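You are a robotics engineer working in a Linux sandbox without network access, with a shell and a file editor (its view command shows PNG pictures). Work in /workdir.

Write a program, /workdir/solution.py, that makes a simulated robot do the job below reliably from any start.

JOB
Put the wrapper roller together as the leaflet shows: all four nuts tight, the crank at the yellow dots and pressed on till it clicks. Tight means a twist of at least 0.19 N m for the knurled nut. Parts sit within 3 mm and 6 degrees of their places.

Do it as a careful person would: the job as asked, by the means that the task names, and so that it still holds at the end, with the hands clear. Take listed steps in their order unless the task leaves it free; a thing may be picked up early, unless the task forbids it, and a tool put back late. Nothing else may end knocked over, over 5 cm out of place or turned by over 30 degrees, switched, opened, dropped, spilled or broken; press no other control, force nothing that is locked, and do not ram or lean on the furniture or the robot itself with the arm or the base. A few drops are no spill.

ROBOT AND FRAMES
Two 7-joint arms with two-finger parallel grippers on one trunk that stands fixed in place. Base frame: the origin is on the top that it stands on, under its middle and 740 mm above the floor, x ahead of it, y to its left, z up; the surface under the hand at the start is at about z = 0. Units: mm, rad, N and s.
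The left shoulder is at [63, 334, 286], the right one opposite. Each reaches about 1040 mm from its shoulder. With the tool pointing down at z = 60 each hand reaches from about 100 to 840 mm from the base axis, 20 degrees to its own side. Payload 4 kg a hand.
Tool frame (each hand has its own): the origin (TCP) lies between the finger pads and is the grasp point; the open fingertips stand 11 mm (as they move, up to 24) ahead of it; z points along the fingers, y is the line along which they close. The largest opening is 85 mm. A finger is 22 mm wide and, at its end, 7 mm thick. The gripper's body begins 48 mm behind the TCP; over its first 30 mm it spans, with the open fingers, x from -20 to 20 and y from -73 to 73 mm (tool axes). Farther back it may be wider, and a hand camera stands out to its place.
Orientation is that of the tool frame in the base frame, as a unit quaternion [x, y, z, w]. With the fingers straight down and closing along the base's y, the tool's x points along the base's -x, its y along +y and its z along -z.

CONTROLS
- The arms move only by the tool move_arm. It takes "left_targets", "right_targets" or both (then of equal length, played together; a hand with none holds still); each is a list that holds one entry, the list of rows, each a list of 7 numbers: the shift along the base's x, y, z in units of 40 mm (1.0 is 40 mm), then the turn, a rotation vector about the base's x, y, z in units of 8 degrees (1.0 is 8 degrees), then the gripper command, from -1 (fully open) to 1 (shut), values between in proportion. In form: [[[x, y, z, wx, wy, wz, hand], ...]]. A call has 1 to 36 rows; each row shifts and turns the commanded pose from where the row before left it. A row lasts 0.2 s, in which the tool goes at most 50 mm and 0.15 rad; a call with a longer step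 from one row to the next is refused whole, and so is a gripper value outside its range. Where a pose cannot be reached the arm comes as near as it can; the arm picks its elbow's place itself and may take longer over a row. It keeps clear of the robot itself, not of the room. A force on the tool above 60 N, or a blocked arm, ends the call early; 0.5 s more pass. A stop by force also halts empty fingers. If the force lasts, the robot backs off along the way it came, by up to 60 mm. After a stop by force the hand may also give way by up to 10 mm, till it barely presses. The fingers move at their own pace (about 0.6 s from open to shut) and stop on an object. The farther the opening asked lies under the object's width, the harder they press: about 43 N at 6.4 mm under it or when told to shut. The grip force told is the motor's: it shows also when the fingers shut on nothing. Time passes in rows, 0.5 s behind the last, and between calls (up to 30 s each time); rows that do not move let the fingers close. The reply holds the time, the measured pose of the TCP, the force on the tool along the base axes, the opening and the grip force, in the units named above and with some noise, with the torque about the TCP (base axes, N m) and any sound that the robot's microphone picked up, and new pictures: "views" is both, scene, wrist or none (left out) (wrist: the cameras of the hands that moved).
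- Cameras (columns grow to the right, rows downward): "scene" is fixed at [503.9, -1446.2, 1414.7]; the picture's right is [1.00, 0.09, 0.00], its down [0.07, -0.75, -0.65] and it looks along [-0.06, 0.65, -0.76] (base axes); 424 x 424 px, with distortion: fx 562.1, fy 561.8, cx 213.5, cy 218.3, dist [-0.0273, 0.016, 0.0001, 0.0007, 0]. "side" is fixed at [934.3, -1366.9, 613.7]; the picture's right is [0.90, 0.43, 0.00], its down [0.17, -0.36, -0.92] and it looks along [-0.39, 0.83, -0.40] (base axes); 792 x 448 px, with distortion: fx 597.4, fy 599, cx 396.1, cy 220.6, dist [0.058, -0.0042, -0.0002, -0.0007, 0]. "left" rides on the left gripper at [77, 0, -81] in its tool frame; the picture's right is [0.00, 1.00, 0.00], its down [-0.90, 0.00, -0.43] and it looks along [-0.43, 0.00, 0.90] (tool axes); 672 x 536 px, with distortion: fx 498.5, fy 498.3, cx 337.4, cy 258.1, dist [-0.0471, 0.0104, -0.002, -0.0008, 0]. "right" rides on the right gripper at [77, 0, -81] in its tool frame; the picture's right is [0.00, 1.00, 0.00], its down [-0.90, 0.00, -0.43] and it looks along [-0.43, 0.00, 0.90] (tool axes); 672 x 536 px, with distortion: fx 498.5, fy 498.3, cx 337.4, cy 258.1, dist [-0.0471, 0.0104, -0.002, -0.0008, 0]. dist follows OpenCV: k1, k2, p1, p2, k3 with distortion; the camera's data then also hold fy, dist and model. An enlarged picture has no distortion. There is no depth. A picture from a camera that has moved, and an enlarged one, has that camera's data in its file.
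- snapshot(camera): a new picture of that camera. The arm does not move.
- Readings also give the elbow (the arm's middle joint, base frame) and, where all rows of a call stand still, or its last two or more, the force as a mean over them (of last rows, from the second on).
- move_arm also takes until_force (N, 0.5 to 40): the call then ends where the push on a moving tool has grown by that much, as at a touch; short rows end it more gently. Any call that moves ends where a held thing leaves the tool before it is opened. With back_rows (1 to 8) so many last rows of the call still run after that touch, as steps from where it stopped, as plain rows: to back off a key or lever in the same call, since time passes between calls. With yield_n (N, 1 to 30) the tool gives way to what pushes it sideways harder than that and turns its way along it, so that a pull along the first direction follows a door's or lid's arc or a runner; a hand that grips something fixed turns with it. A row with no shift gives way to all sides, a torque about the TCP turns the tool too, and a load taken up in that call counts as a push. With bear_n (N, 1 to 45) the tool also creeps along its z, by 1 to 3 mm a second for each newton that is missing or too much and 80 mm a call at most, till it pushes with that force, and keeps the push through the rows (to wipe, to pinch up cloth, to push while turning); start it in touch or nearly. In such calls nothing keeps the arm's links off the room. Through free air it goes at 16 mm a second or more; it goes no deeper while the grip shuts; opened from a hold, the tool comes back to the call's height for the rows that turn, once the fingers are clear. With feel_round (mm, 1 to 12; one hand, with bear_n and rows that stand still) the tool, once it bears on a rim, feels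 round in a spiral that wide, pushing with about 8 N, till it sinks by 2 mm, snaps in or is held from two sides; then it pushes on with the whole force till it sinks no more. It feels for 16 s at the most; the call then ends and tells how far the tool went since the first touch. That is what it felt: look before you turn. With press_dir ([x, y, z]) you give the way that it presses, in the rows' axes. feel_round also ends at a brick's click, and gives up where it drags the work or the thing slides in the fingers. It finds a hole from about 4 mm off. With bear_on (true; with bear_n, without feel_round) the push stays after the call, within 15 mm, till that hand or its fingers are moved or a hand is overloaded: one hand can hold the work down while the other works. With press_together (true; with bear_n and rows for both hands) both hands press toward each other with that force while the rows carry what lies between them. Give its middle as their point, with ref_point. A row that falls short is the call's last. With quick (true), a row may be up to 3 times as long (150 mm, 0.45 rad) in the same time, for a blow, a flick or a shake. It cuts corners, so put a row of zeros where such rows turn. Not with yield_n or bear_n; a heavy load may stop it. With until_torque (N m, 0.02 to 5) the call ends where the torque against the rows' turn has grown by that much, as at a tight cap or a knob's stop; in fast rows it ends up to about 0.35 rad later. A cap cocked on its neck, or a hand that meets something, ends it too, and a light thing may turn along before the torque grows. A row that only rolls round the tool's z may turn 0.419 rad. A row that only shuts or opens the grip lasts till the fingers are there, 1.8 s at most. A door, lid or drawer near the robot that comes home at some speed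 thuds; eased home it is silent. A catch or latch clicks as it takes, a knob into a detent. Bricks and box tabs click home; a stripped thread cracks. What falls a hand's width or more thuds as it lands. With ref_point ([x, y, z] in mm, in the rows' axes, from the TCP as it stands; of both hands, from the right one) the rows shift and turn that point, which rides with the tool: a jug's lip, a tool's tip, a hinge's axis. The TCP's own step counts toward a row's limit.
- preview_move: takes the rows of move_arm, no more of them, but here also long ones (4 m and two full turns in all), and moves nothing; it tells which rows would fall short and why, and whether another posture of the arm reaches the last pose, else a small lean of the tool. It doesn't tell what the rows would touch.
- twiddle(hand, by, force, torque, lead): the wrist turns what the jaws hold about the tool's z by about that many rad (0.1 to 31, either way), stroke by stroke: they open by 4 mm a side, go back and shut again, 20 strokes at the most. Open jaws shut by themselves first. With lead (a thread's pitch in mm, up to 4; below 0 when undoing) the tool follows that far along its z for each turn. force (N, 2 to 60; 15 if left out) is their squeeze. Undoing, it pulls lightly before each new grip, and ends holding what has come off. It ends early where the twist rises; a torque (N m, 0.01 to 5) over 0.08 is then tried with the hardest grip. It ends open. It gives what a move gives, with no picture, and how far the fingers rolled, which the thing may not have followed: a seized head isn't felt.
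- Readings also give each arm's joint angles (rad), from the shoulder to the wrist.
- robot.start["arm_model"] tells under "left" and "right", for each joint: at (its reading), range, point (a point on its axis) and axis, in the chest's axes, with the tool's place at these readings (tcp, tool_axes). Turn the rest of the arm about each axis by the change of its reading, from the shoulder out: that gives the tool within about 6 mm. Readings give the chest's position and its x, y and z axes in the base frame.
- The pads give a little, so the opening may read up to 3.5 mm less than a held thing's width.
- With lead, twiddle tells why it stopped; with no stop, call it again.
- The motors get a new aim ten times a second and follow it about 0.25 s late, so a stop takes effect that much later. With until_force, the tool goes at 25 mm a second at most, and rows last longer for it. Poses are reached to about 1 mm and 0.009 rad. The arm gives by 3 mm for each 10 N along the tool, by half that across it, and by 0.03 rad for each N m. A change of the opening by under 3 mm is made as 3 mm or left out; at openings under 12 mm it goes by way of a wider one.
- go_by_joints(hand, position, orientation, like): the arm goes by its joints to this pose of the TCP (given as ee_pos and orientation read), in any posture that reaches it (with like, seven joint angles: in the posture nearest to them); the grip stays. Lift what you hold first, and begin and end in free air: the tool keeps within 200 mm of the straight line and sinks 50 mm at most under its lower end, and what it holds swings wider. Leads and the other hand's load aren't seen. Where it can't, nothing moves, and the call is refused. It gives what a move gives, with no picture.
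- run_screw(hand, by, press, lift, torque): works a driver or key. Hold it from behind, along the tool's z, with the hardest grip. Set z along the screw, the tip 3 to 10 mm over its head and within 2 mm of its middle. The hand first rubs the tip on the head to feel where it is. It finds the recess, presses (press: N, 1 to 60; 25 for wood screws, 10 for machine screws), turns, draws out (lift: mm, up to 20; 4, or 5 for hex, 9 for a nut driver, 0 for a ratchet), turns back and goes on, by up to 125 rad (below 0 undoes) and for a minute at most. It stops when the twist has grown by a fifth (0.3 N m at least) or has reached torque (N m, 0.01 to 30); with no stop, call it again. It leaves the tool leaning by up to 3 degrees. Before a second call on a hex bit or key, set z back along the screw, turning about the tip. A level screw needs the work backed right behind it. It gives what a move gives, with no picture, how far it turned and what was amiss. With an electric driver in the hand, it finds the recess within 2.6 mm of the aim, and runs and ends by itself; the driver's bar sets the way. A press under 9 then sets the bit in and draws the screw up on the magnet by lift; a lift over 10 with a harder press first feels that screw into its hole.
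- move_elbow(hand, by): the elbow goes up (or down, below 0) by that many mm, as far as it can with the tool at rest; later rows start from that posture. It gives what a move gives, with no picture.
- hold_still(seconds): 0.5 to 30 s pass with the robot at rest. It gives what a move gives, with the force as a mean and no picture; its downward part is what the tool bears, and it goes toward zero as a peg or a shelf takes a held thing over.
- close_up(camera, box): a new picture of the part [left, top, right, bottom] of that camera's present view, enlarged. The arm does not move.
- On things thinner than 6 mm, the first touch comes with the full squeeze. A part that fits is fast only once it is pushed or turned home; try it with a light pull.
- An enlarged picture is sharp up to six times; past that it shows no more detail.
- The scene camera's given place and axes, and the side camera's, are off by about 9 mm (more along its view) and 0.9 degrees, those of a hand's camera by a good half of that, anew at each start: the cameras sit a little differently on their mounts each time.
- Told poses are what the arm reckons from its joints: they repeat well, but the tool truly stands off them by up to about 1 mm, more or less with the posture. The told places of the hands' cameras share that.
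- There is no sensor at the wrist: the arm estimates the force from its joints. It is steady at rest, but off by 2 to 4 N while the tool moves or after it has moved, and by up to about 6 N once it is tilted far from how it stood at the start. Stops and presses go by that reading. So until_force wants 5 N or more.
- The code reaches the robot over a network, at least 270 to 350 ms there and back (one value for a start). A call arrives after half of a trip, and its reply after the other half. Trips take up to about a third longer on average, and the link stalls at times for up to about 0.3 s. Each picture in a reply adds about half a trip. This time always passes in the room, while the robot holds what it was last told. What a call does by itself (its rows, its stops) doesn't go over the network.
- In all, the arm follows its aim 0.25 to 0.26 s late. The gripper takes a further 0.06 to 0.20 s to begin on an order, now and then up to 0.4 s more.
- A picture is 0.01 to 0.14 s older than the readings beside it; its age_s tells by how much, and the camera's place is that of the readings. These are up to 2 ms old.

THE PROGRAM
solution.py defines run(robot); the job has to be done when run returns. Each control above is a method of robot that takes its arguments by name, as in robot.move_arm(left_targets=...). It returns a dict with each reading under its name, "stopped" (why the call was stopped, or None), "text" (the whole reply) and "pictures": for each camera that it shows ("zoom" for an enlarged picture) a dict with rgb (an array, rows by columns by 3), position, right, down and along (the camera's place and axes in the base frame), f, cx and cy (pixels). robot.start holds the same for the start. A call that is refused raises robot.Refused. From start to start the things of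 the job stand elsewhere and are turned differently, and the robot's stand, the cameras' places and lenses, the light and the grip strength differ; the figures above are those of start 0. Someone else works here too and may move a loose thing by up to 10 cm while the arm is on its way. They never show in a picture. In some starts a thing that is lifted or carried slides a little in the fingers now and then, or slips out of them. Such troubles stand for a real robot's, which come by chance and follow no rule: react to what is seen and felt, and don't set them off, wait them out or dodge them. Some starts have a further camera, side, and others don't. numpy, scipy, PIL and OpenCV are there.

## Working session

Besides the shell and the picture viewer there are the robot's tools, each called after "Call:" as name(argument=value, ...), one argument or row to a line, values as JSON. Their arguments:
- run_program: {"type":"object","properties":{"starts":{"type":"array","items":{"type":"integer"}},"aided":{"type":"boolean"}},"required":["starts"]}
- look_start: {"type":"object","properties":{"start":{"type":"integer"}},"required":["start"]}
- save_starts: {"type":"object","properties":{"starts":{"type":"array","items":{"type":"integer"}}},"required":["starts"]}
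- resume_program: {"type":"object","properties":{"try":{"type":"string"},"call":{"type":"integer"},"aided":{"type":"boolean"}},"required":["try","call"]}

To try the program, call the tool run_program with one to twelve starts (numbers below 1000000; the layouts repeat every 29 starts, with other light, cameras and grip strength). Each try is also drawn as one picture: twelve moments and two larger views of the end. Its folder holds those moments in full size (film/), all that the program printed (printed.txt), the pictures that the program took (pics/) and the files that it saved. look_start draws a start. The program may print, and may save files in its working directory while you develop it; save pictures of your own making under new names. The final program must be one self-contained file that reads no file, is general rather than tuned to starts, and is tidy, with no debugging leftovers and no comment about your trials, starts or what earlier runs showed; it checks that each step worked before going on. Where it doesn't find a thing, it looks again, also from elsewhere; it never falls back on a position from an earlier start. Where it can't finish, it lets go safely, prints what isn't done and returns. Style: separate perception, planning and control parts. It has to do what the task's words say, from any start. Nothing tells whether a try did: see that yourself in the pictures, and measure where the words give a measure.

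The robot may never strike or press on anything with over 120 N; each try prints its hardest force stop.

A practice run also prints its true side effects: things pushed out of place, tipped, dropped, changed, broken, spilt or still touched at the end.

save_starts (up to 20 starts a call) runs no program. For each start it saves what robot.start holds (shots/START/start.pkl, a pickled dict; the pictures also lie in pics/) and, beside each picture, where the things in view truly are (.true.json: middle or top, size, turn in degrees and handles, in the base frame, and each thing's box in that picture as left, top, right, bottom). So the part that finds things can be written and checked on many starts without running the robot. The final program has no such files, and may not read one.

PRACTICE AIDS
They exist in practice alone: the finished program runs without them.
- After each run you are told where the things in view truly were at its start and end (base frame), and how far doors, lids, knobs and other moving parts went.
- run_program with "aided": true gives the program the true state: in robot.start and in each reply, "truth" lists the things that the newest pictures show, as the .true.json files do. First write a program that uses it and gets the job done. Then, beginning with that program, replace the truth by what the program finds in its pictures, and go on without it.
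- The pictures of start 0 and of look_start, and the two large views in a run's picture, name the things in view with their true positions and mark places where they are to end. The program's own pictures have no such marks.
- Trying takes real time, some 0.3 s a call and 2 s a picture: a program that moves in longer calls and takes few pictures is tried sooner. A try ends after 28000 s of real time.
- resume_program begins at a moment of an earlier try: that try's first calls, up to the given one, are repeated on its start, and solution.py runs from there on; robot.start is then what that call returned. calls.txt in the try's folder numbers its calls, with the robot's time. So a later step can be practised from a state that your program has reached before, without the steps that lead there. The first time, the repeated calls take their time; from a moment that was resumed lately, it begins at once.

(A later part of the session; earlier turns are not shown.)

```bash
cd /workdir; sed -n '/^# PERCEPTION/,/^def plate_grey/p' solution.py; sed -n '/^# PLANNING/,/^class World/p' solution.py
```

```text
# PERCEPTION: models fitted to the edges in the hand camera's pictures
# ======================================================================================

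@dataclass(eq=False)
class Body:
    """A shape at a pose in the base frame."""
    shape: Shape
    pose: np.ndarray
    kind: str = ""

    def centre(self):
        return place(self.pose, self.shape.centre)

    def corners(self):
        return place(self.pose, self.shape.corners)

    def outline(self):
        """The lines that bound the body as seen from above."""
        return ConvexHull(self.corners[:, :2]).equations

    def at(self, new_pose):
        return Body(self.shape, new_pose, self.kind)

    def hides(self, eye, points, margin=-0.15):
        back, rays = inverse(self.pose), unit(points - eye)
        hidden = norm(np.cross(rays, self.centre - eye)) < self.shape.radius + 2 * abs(margin)
        if hidden.any():
            hidden[hidden] = self.shape.hides(place(back, eye), place(back, points[hidden]), margin)
        return hidden

    def distance(self, points):
        return self.shape.distance(place(inverse(self.pose), points))

    def gap_to(self, other, most=30.0):
        """The distance to another body, as far as it is under the most that matters."""
        small, large = sorted((self, other), key=lambda body: body.shape.radius)
        if norm(small.centre - large.centre) > small.shape.radius + large.shape.radius + most:
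            return most
        relative = inverse(large.pose) @ small.pose
        if (large.shape.distance(place(relative, small.shape.middles)) - small.shape.radii).min() > most:
            return most
        return min(most, large.shape.distance(place(relative, small.shape.skin)).min())

    def overlaps(self, other):
        return self.gap_to(other, 0.0) < -2.5


def told_camera(picture):
    u, _, vt = np.linalg.svd(np.array([picture["right"], picture["down"], picture["along"]], float).T)
    return pose(picture["position"], u @ vt)


def direction_bins(normals):
    """Which of eight directions each of some edge normals has."""
    return np.round(np.arctan2(normals[:, 1], normals[:, 0]) * 8 / np.pi).astype(int) % 8


class View:
    """A picture, where it was taken from, and the hand that stood before the lens."""

    def __init__(self, picture, mount_error, hand):
        self.picture = picture
        self.rgb = np.asarray(picture["rgb"])
        self.size = np.array(self.rgb.shape[1::-1])
        self.told = told_camera(picture)
        self.mount_error = mount_error
        self.hand = hand
        self.traced = (None,)
        self.focal = np.array([picture["f"], picture.get("fy") or picture["f"]])
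        self.middle = np.array([picture["cx"], picture["cy"]])
        self.bend = np.zeros(5) if picture.get("dist") is None else np.asarray(picture["dist"], float)

    @property
    def camera(self):
        return self.told @ self.mount_error

    @property
    def eye(self):
        return self.camera[:3, 3]

    def scale(self, point):
        """Pixels for each mm at a point."""
        return self.focal[0] / max((point - self.eye) @ self.camera[:3, 2], 20)

    def project(self, points):
        local = place(inverse(self.camera), points)
        x, y = np.clip(local[..., :2] / np.maximum(local[..., 2:], 1), -1.5, 1.5).T
        k1, k2, p1, p2, k3 = self.bend
        r = x * x + y * y
        gain = 1 + r * (k1 + r * (k2 + r * k3))
        bent = [x * gain + 2 * p1 * x * y + p2 * (r + 2 * x * x), y * gain + p1 * (r + 2 * y * y) + 2 * p2 * x * y]
        return np.array(bent).T * self.focal + self.middle

    def cast(self, pixels, height):
        """Where the rays through pixels meet a level plane."""
        flat = (np.asarray(pixels, float).reshape(-1, 1, 2) - self.middle) / self.focal
        flat = cv2.undistortPoints(flat, np.eye(3), self.bend).reshape(-1, 2)
        rays = np.c_[flat, np.ones(len(flat))] @ self.camera[:3, :3].T
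        return self.eye + rays * ((height - self.eye[2]) / np.minimum(rays[:, 2], -0.05))[:, None]

    def contains(self, pixels, border=3):
        return ((pixels >= border) & (pixels < self.size - border)).all(-1)

    def shows(self, points, blockers=()):
        """Which points lie in the picture with nothing known before them."""
        seen = self.contains(self.project(points))
        for body, margin in [(self.hand, 0.8)] + [(body, -0.15) for body in blockers]:
            if body and seen.any():
                seen[seen] = ~body.hides(self.eye, points[seen], margin)
        return seen

    def silhouette(self, body):
        mask = np.zeros(self.rgb.shape[:2], np.uint8)
        for piece in body.shape.pieces:
            points = place(body.pose, piece)
            if ((points - self.eye) @ self.camera[:3, 2]).min() > 10:
                cv2.fillConvexPoly(mask, cv2.convexHull(np.round(self.project(points)).astype(np.int32)), 1)
        return mask > 0

    def smooth(self):
        return cv2.GaussianBlur(self.rgb.astype(np.float32), (0, 0), 0.8)

    def slopes(self):
        return [cv2.Sobel(self.smooth, cv2.CV_32F, dx, 1 - dx, scale=1 / 8) for dx in (1, 0)]

    def grain(self):
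        """The slope that the picture's noise alone gives."""
        return max(0.5, float(np.median(norm(self.slopes[0][::3, ::3]))))

    def edge_maps(self):
        """For each of eight directions, how clearly an edge with that normal passes each pixel."""
        gx, gy = self.slopes
        ways = [(np.float32(np.cos(a)), np.float32(np.sin(a))) for a in np.arange(8) * np.pi / 8]
        return [np.clip(((norm(gx * c + gy * s) - 1.5 * norm(gy * c - gx * s)) / self.grain - 1) / 5, 0, 1)
                for c, s in ways]

    def trace(self, body, blockers=(), everywhere=False):
        """The body's edge samples in sight: points, their pixels and the edges' normals in the picture."""
        points, directions = body.shape.edges(place(inverse(body.pose), self.eye))
        points, directions = place(body.pose, points), directions @ body.pose[:3, :3].T
        seen = norm(np.cross(directions, unit(points - self.eye))) > 0.2
        if not everywhere:
            seen &= self.shows(points, blockers)
        points, directions = points[seen], directions[seen]
        pixels = self.project(points)
        along = unit(self.project(points + 0.1 * directions) - pixels)
        return points, pixels, along[:, ::-1] * (-1, 1)

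    def nearest_edges(self, pixels, normals, reach):
        """For each sample, the offset along its normal to the likeliest edge, and a weight from 0 to 1."""
        steps = np.arange(-np.ceil(reach) - 1, np.ceil(reach) + 2)
        along = normals[:, ::-1] * (1, -1)
        line = pixels[:, None] + steps[:, None] * normals[:, None]
        gx, gy = [sum(cv2.remap(slope, (line + k * along[:, None]).astype(np.float32), None, cv2.INTER_LINEAR)
                      for k in (-1.5, 0, 1.5)) / 3 for slope in self.slopes]
        nx, ny = normals.T[..., None, None]
        strength = norm(gx * nx + gy * ny)
        aligned = np.maximum(strength - 1.5 * norm(gy * nx - gx * ny), 0)
        before, here, after = strength[:, :-2], strength[:, 1:-1], strength[:, 2:]
        peaks = aligned[:, 1:-1] * ((here >= before) & (here >= after))
        best = (np.sqrt(peaks) * np.exp(-0.5 * (steps[1:-1] / (0.6 * reach + 0.5)) ** 2)).argmax(1)
        a, b, c, peak = (table[np.arange(len(best)), best] for table in (before, here, after, peaks))
        offsets = steps[1:-1][best] + np.clip(0.5 * (a - c) / np.minimum(a - 2 * b + c, -1e-6), -1, 1)
        return offsets, np.clip((peak / self.grain - 1) / 5, 0, 1)

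    def pulls(self, body, reach, blockers=()):
        """How the picture pulls on each edge sample: points, pixels per mm of shift, offsets, weights."""
        points, pixels, normals = self.trace(body, blockers)
        if not len(points):
            return points, points, np.zeros(0), np.zeros(0)
        offsets, weights = self.nearest_edges(pixels, normals, reach)
        gains = [((self.project(points + 0.01 * axis) - pixels) * normals).sum(1) / 0.01 for axis in (X, Y, Z)]
        return points, np.transpose(gains), offsets, weights

    def support(self, body, blockers=()):
        """The share of the body's edges in sight that the picture bears out; each direction counts alike."""
        _, pixels, normals = self.trace(body, blockers)
        if not len(pixels):
            return 0.0
        slack = max(1.3, 0.45 * self.scale(body.centre))
        offsets, weights = self.nearest_edges(pixels, normals, slack + 1)
        alike = (np.abs(normals @ normals.T) > 0.92).mean(1)
        return float(np.average(weights * (np.abs(offsets) < slack), weights=1 / (alike + 0.08)))

    def wide_maps(self):
        return np.array([cv2.GaussianBlur(cv2.dilate(m, np.ones((9, 9))), (0, 0), 3) for m in self.edge_maps])

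    def evidence(self, body, like):
        """Roughly how well a body lies on the picture's edges, judged by those that show of one nearly like it."""
        if self.traced[0] is not like:
            points, _, normals = self.trace(like)
            self.traced = like, place(inverse(like.pose), points), direction_bins(normals)
        _, points, bins = self.traced
        columns, rows = np.clip(np.round(self.project(place(body.pose, points))).astype(int), 0, self.size - 1).T
        return float(self.wide_maps[bins, rows, columns].sum())

    def near_maps(self):
        maps = np.array([cv2.dilate(m, np.ones((3, 3))) for m in self.edge_maps])
        return maps - 0.6 * maps.mean(0)

    def hits(self, body, shifts, blockers):
        """How well each of a small body's edge samples in sight lies on an edge, after each of some shifts."""
        _, pixels, normals = self.trace(body, blockers)
        moved = pixels[::2, None] + self.project(body.centre + shifts) - self.project(body.centre)
        columns, rows = np.clip(np.round(moved).astype(int), 0, self.size - 1).transpose(2, 0, 1)
        return self.near_maps[direction_bins(normals[::2])[:, None], rows, columns]

    def sight(self, body, blockers=()):
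        """The share of the edges on the body's near side that are in sight."""
        seen = self.shows(self.trace(body, everywhere=True)[0], blockers)
        return float(seen.sum() / max(len(seen), 1))


ON_TABLE = np.array([20, 20, 1e-3, 1e-5, 1e-5, 0.5])


def refine(views, body, leeway=ON_TABLE, reach=3.0, blockers=(), axes=np.eye(3), rounds=6, about=None):
    """Fit a body to the edges in some views.

    leeway tells how far it may plausibly shift along and turn about the given axes; reach (mm) how far
    the edges are sought at first.
    """
    about, total = body.centre if about is None else about, np.zeros(6)
    to_base = np.kron(np.eye(2), axes)
    for share in np.linspace(0, 1, rounds):
        matrix = np.diag(8.0 / leeway ** 2)
        vector = -matrix @ total
        for view in views:
            pixels = max(reach * view.scale(about), 2.0) ** (1 - share) * 2.0 ** share
            points, gains, offsets, weights = view.pulls(body, pixels, blockers)
            rows = np.c_[gains, np.cross(points - about, gains)] @ to_base
            weights = weights / (1 + (offsets / (0.4 * pixels)) ** 2)
            matrix += rows.T @ (rows * weights[:, None])
            vector += rows.T @ (offsets * weights)
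        step = np.linalg.solve(matrix, vector)
        total += step
        body = body.at(nudged(body.pose, to_base @ step, about))
    return body


def find_dots(view):
    """Pixels of the flat yellow spots that are as large and as round as the plate's dots."""
    r, g, b = view.smooth.transpose(2, 0, 1) + 1
    mask = ((g - b) / r > 0.25) & (g / r > 0.62) & (g / r < 1.05) & (g > 70)
    _, labels, stats, _ = cv2.connectedComponentsWithStats(mask.astype(np.uint8))
    dots = []
    for index in np.flatnonzero((stats[:, 4] > 60) & (stats[:, 4] < 6000)):
        pixels = np.argwhere(labels == index)[:, ::-1]
        spread = 2 * np.sqrt(np.linalg.eigvalsh(np.cov(view.cast(pixels, PLATE_TOP)[:, :2].T)))
        if 6.8 < spread[0] and spread[1] < min(10.5, 1.2 * spread[0]):
            dots.append(pixels.mean(0))
    return dots


def find_plate(view, blockers=()):
    """The plate, from its two dots and its edges, or None."""
    spots = [view.cast(dot, PLATE_TOP)[0] for dot in find_dots(view)]
    found = []
    for first, second in itertools.permutations(spots, 2):
        if abs(norm(second - first) - norm(DOTS[1] - DOTS[0])) < 9:
            turn = spin(Z, np.arctan2(*(second - first)[1::-1]) - np.pi / 2)
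            guess = Body(PLATE, pose((first + second) / 2 - place(turn, DOTS.mean(0))) @ turn, "plate")
            loose = refine([view], guess, np.array([20, 20, 10, 0.02, 0.02, 0.5]), 5, blockers, rounds=8)
            found.append((view.support(loose, blockers), len(found), guess))
    return max(found)[2] if found and max(found)[0] > 0.3 else None


def find_pads(views, mount_error):
    """The open fingers' pads in the camera's frame, from views in which only what lies behind them differs."""
    view = View({**views[0].picture, "rgb": np.median([other.rgb for other in views], 0)}, mount_error, None)
    told = Body(OPEN_PADS, views[0].hand.pose)
    guesses = [told.at(told.pose @ pose(shift)) for shift in itertools.product(range(-6, 7), repeat=3)]
    guesses.sort(key=lambda guess: -view.evidence(guess, told))

    def sharpness(pads):
        _, _, offsets, weights = view.pulls(pads, 2)
        return np.mean(weights * (np.abs(offsets) < 0.8))

    fits = [refine([view], guess, np.array([3, 3, 3, 0.02, 0.02, 0.02]), 0.8, rounds=8) for guess in guesses[:12]]
    return inverse(view.camera) @ max(fits, key=sharpness).pose


def calibrate(views, plate, blockers):
    """How the camera truly sits on its mount, and the plate, from views of it past the open fingers from many sides.

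    The unknowns are the mount's error, the plate's shift and turn, and for each view a small error of the arm.
    """
    leeway = np.r_[6, 6, 6, 0.012, 0.012, 0.012, 30, 30, 0.3, 0.2, np.tile([0.6] * 3 + [0.001] * 3, len(views))]
    mount = inverse(views[0].hand.pose) @ views[0].told
    sightings = [(view, dot) for view in views for dot in find_dots(view)]

    def mount_error(values):
        return pose(values[:3], values[3:6])

    def apply(values):
        for view, own in zip(views, values[10:].reshape(-1, 6)):
            view.mount_error = mount_error(values) @ mount_error(own)
        return plate.at(pose(values[6:9]) @ plate.pose @ spin(Z, values[9]))

    def solve(values, plate_errors, pads):
        def errors(trial):
            off = pose_error(np.eye(4), mount @ mount_error(trial) @ pads) if pads is not None else np.zeros(6)
            return np.r_[trial / leeway, off / (0.4, 0.25, 0.4, 0.01, 0.01, 0.003), plate_errors(apply(trial).pose)]

        return least_squares(errors, values, x_scale=leeway, loss="soft_l1", f_scale=2, max_nfev=12).x

    def dot_errors(there):
        return np.ravel([min(view.project(place(there, DOTS)) - dot, key=norm) for view, dot in sightings])

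    def edge_errors(body, reach):
        matches = []
        for view in views:
            points, pixels, normals = view.trace(body, blockers)
            offsets, weights = view.nearest_edges(pixels, normals, reach)
            matches.append((view, place(inverse(body.pose), points), pixels + offsets[:, None] * normals,
                            normals * np.sqrt(weights / 8 / (1 + (offsets / (0.4 * reach)) ** 2))[:, None]))
        return lambda there: np.concatenate([((view.project(place(there, points)) - pixels) * normals).sum(1)
                                             for view, points, pixels, normals in matches])

    values = solve(np.zeros(len(leeway)), dot_errors, None)
    pads = find_pads(views, mount_error(values))
    values = solve(values, dot_errors, pads)
    for reach in (6, 5, 4, 3, 2.5, 2, 2):
        values = solve(values, edge_errors(apply(values), reach), pads)
    return mount_error(values), apply(values)


def plate_grey(views, plate):
# PLANNING: what the arm can reach, and along which way
# ======================================================================================

def tool_pose(position, facing, lean=0.0):
    """The tool with its camera facing a compass direction; a lean above 0 points the fingers that way too."""
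    return pose(position) @ spin(Z, facing) @ spin(Y, -lean) @ TOOL_DOWN


class Kinematics:
    """One arm's joints, from the model that the robot tells."""

    def __init__(self, start, side):
        model = start["arm_model"][side]
        chest = pose(start["chest position"], np.array(start["chest axes"], float).T)
        self.at, self.limits = np.array(model["at"]), np.array(model["range"])
        self.points = place(chest, model["point"])
        self.axes = unit(np.array(model["axis"]) @ chest[:3, :3].T)
        self.tool = chest @ pose(model["tcp"], Rotation.from_matrix(np.array(model["tool_axes"]).T).as_matrix())
        self.shoulder = np.r_[self.points[0, :2], self.points[1, 2]]
        self.upper_arm, self.forearm = norm(self.points[3] - self.points[1]), norm(self.points[5] - self.points[3])
        self.hand_length = norm(self.tool[:3, 3] - self.points[5])
        self.spans = [np.hypot(self.upper_arm + self.forearm * np.cos(bend), self.forearm * np.sin(bend))
                      for bend in self.limits[3, ::-1]]

    def wrist(self, tool):
        return tool[:3, 3] - self.hand_length * tool[:3, 2]

    def slack(self, tool):
        """How far the wrist is from the nearest and the farthest that it can be from the shoulder."""
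        span = norm(self.wrist(tool) - self.shoulder)
        return min(span - self.spans[0], self.spans[1] - span)

    def droop(self, tool):
        """The upper arm's angle from the upright with the elbow on top; about 0 the arm loses its way."""
        offset = self.wrist(tool) - self.shoulder
        span = norm(offset)
        cosine = (self.upper_arm ** 2 + span ** 2 - self.forearm ** 2) / (2 * self.upper_arm * span)
        return np.arccos(offset[2] / span) - np.arccos(np.clip(cosine, -1, 1))

    def bends(self, tool):
        """The last three joints' angles with the elbow on top; of the last, only its size."""
        offset, droop = self.wrist(tool) - self.shoulder, self.droop(tool)
        forearm = unit(offset - self.upper_arm * np.r_[np.sin(droop) * unit(offset[:2]), np.cos(droop)])
        side, hinge = unit(np.cross(Z, offset)), unit(np.cross(forearm, tool[:3, 2]))
        return np.arccos(np.clip([side @ hinge, forearm @ tool[:3, 2], -tool[:3, 1] @ hinge], -1, 1))

    def forward(self, joints):
        """The tool's pose, and each joint's point and axis."""
        carried, points, axes = np.eye(4), [], []
        for point, axis, turn in zip(self.points, self.axes, joints - self.at):
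            points.append(place(carried, point))
            axes.append(carried[:3, :3] @ axis)
            turned = spin(axis, turn)
            turned[:3, 3] = point - turned[:3, :3] @ point
            carried = carried @ turned
        return carried @ self.tool, np.array(points), np.array(axes)

    def solve(self, tool, seed, margin=0.04):
        """Joint angles near a seed that reach a pose, or None."""
        joints = np.array(seed, float)
        for _ in range(60):
            now, points, axes = self.forward(joints)
            error = np.r_[tool[:3, 3] - now[:3, 3], 300 * rotation_between(now, tool)]
            if norm(error) < 1:
                return joints
            jacobian = np.c_[np.cross(axes, now[:3, 3] - points), 300 * axes].T
            step = jacobian.T @ np.linalg.solve(jacobian @ jacobian.T + 100 * np.eye(6), error)
            joints = np.clip(joints + step * min(1, 0.4 / np.abs(step).max()), *(self.limits + (margin, -margin)).T)
        return None

    def posture(self, tool):
        """A posture for a pose with the elbow up and the joints far from their ends, or None."""
        if self.slack(tool) < 0:
            return None
        bearing = np.arctan2(*(self.wrist(tool) - self.shoulder)[1::-1]) * np.sign(self.axes[0, 2])
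        found = [self.solve(tool, [bearing, 0.6, 0, 1.5, roll, 1.0, twist])
                 for roll, twist in ((0, 0), (0, -2), (0, 2), (-1.3, 0), (1.3, 0))]
        found = [joints for joints in found if joints is not None]
        return min(found, key=lambda joints: norm(joints[[2, 2, 4, 6]])) if found else None

    def polar(self, tool):
        """A pose as seen from the shoulder: bearing, radius, height, lean (two numbers) and twist."""
        x, y, z = tool[:3, 3] - self.shoulder * (1, 1, 0)
        local = spin(Z, -np.arctan2(y, x)) @ tool @ TOOL_DOWN
        lean = unit(np.cross(Z, local[:3, 2])) * np.arccos(np.clip(local[2, 2], -1, 1))
        twist = heading(pose(turn=-lean) @ local) % (2 * np.pi)
        return np.array([np.arctan2(y, x), np.hypot(x, y), z, lean[0], lean[1], twist])

    def from_polar(self, values):
        bearing, radius, z, lean_x, lean_y, twist = values
        return (pose(self.shoulder * (1, 1, 0)) @ spin(Z, bearing) @ pose((radius, 0, z), (lean_x, lean_y, 0))
                @ spin(Z, twist) @ TOOL_DOWN)

    def swings(self, start, goal):
        """Ways from pose to pose round the shoulder; the first ones keep the last joint off its end."""
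        a, b = self.polar(start), self.polar(goal)
        other = b - np.r_[np.zeros(5), 2 * np.pi * np.sign(b[5] - a[5])]
        for end in (b, other):
            middle = (a + end) / 2
            for via in (middle, np.r_[end[0], a[1], middle[2:]], np.r_[a[0], end[1], middle[2:]],
                        np.r_[np.clip(middle[0], -0.8, 0.8), 330, middle[2:]]):
                path = []
                for first, last in ((a, via), (via, end)):
                    count = int(np.ceil(max(np.abs((last - first) / (0.2, 100, 100, 0.3, 0.3, 0.6)).max(), 1)))
                    path += [self.from_polar(first + (last - first) * k / count) for k in range(1, count + 1)]
                yield path

    def within_reach(self, tool, spare=12.0):
        """A pose, drawn toward the shoulder or pushed off it, and its lean eased, as far as the arm needs."""
        for _ in range(6):
            offset = self.wrist(tool) - self.shoulder
            span = np.clip(norm(offset), self.spans[0] + spare, self.spans[1] - spare)
            radius = np.sqrt(max(span ** 2 - offset[2] ** 2, 0))
            tool = pose(np.r_[unit(offset[:2]) * radius - offset[:2], 0]) @ tool
            excess = self.bends(tool)[1] - self.limits[5, 1] + 0.07
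            if excess < 0:
                break
            tool = nudged(tool, np.r_[0, 0, 0, -(0.6 * excess + 0.01) * unit(np.cross(Z, offset))], tool[:3, 3])
        return tool

    def effort(self, tool):
        """A pose's cost, which grows as a joint nears its end or the arm loses its way; infinite out of reach."""
        slack = self.slack(tool)
        if slack < 6:
            return np.inf
        roll, bend, twist = self.bends(tool)
        if bend > self.limits[5, 1] - 0.1:
            return np.inf
        strains = [1.5 * (twist - 130 * DEG) / (50 * DEG), 0.5 * (1 - slack / 40), 2 * (0.15 - self.droop(tool)),
                   2 * (bend - 1.75), 3 * (0.35 - bend), 0.7 * (roll - 1.2)]
        return sum(max(strain, 0) for strain in strains)


def between(a, b, share):
    return pose(a[:3, 3] + share * (b[:3, 3] - a[:3, 3]), share * rotation_between(a, b)) @ pose(turn=a[:3, :3])


def subdivided(path, stride=35.0):
    """The poses along a path after its first, at most a stride apart."""
    poses = []
    for a, b in zip(path, path[1:]):
        count = int(np.ceil(max(norm(b[:3, 3] - a[:3, 3]), 150 * norm(rotation_between(a, b)), 1) / stride))
        poses += [between(a, b, k / count) for k in range(1, count + 1)]
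    return poses


def backed(tool, distance):
    return tool @ pose(-distance * Z)


def over_nut(nut, tool):
    """The tool upright on a nut, facing as it does."""
    return tool_pose(nut[:3, 3] + (2 + tip_reach(25)) * Z, heading(tool @ spin(Z, -np.pi / 2)) + np.pi / 2)


def hand_at(tool, opening):
    return Body(hand_shape(int(min(round(opening), FULL_OPENING))), tool)


def clearance(mover, bodies):
    return min([mover.gap_to(body) for body in bodies] + [30.0])


@dataclass
class World:
```

```bash
cd /workdir && wc -l solution.py && head -40 solution.py && grep -n "open(\|pickle\|json" solution.py | head; cp solution.py final_v9.py; md5sum solution.py
```

```text
2625 solution.py
"""Puts the wrapper roller together in the leaflet's order.

The parts are found by fitting their models to the edges in the hand camera's pictures. Each one is gripped,
measured in the fingers, lined up with its guides, fed in by touch and then checked in a new picture.
"""
import contextlib
import functools
import itertools
from dataclasses import dataclass, field, replace

import cv2
import numpy as np
from scipy.ndimage import maximum_filter1d
from scipy.optimize import least_squares
from scipy.spatial import ConvexHull
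from scipy.spatial.transform import Rotation

# ======================================================================================
# GEOMETRY: poses are 4 x 4 matrices, lengths are mm, angles are rad
# ======================================================================================

X, Y, Z = np.eye(3)
DEG = np.pi / 180


def pose(position=(0, 0, 0), turn=(0, 0, 0)):
    """The pose with this origin and this rotation (a rotation vector or a matrix)."""
    turn = np.asarray(turn, float)
    result = np.eye(4)
    result[:3, :3] = turn if turn.ndim == 2 else cv2.Rodrigues(turn)[0]
    result[:3, 3] = position
    return result


def spin(axis, angle):
    return pose(turn=np.asarray(axis, float) * angle)


def inverse(a):
    return pose(-a[:3, :3].T @ a[:3, 3], a[:3, :3].T)
916ea3844ce9a954ecc1b401f7326b3b  solution.py
```

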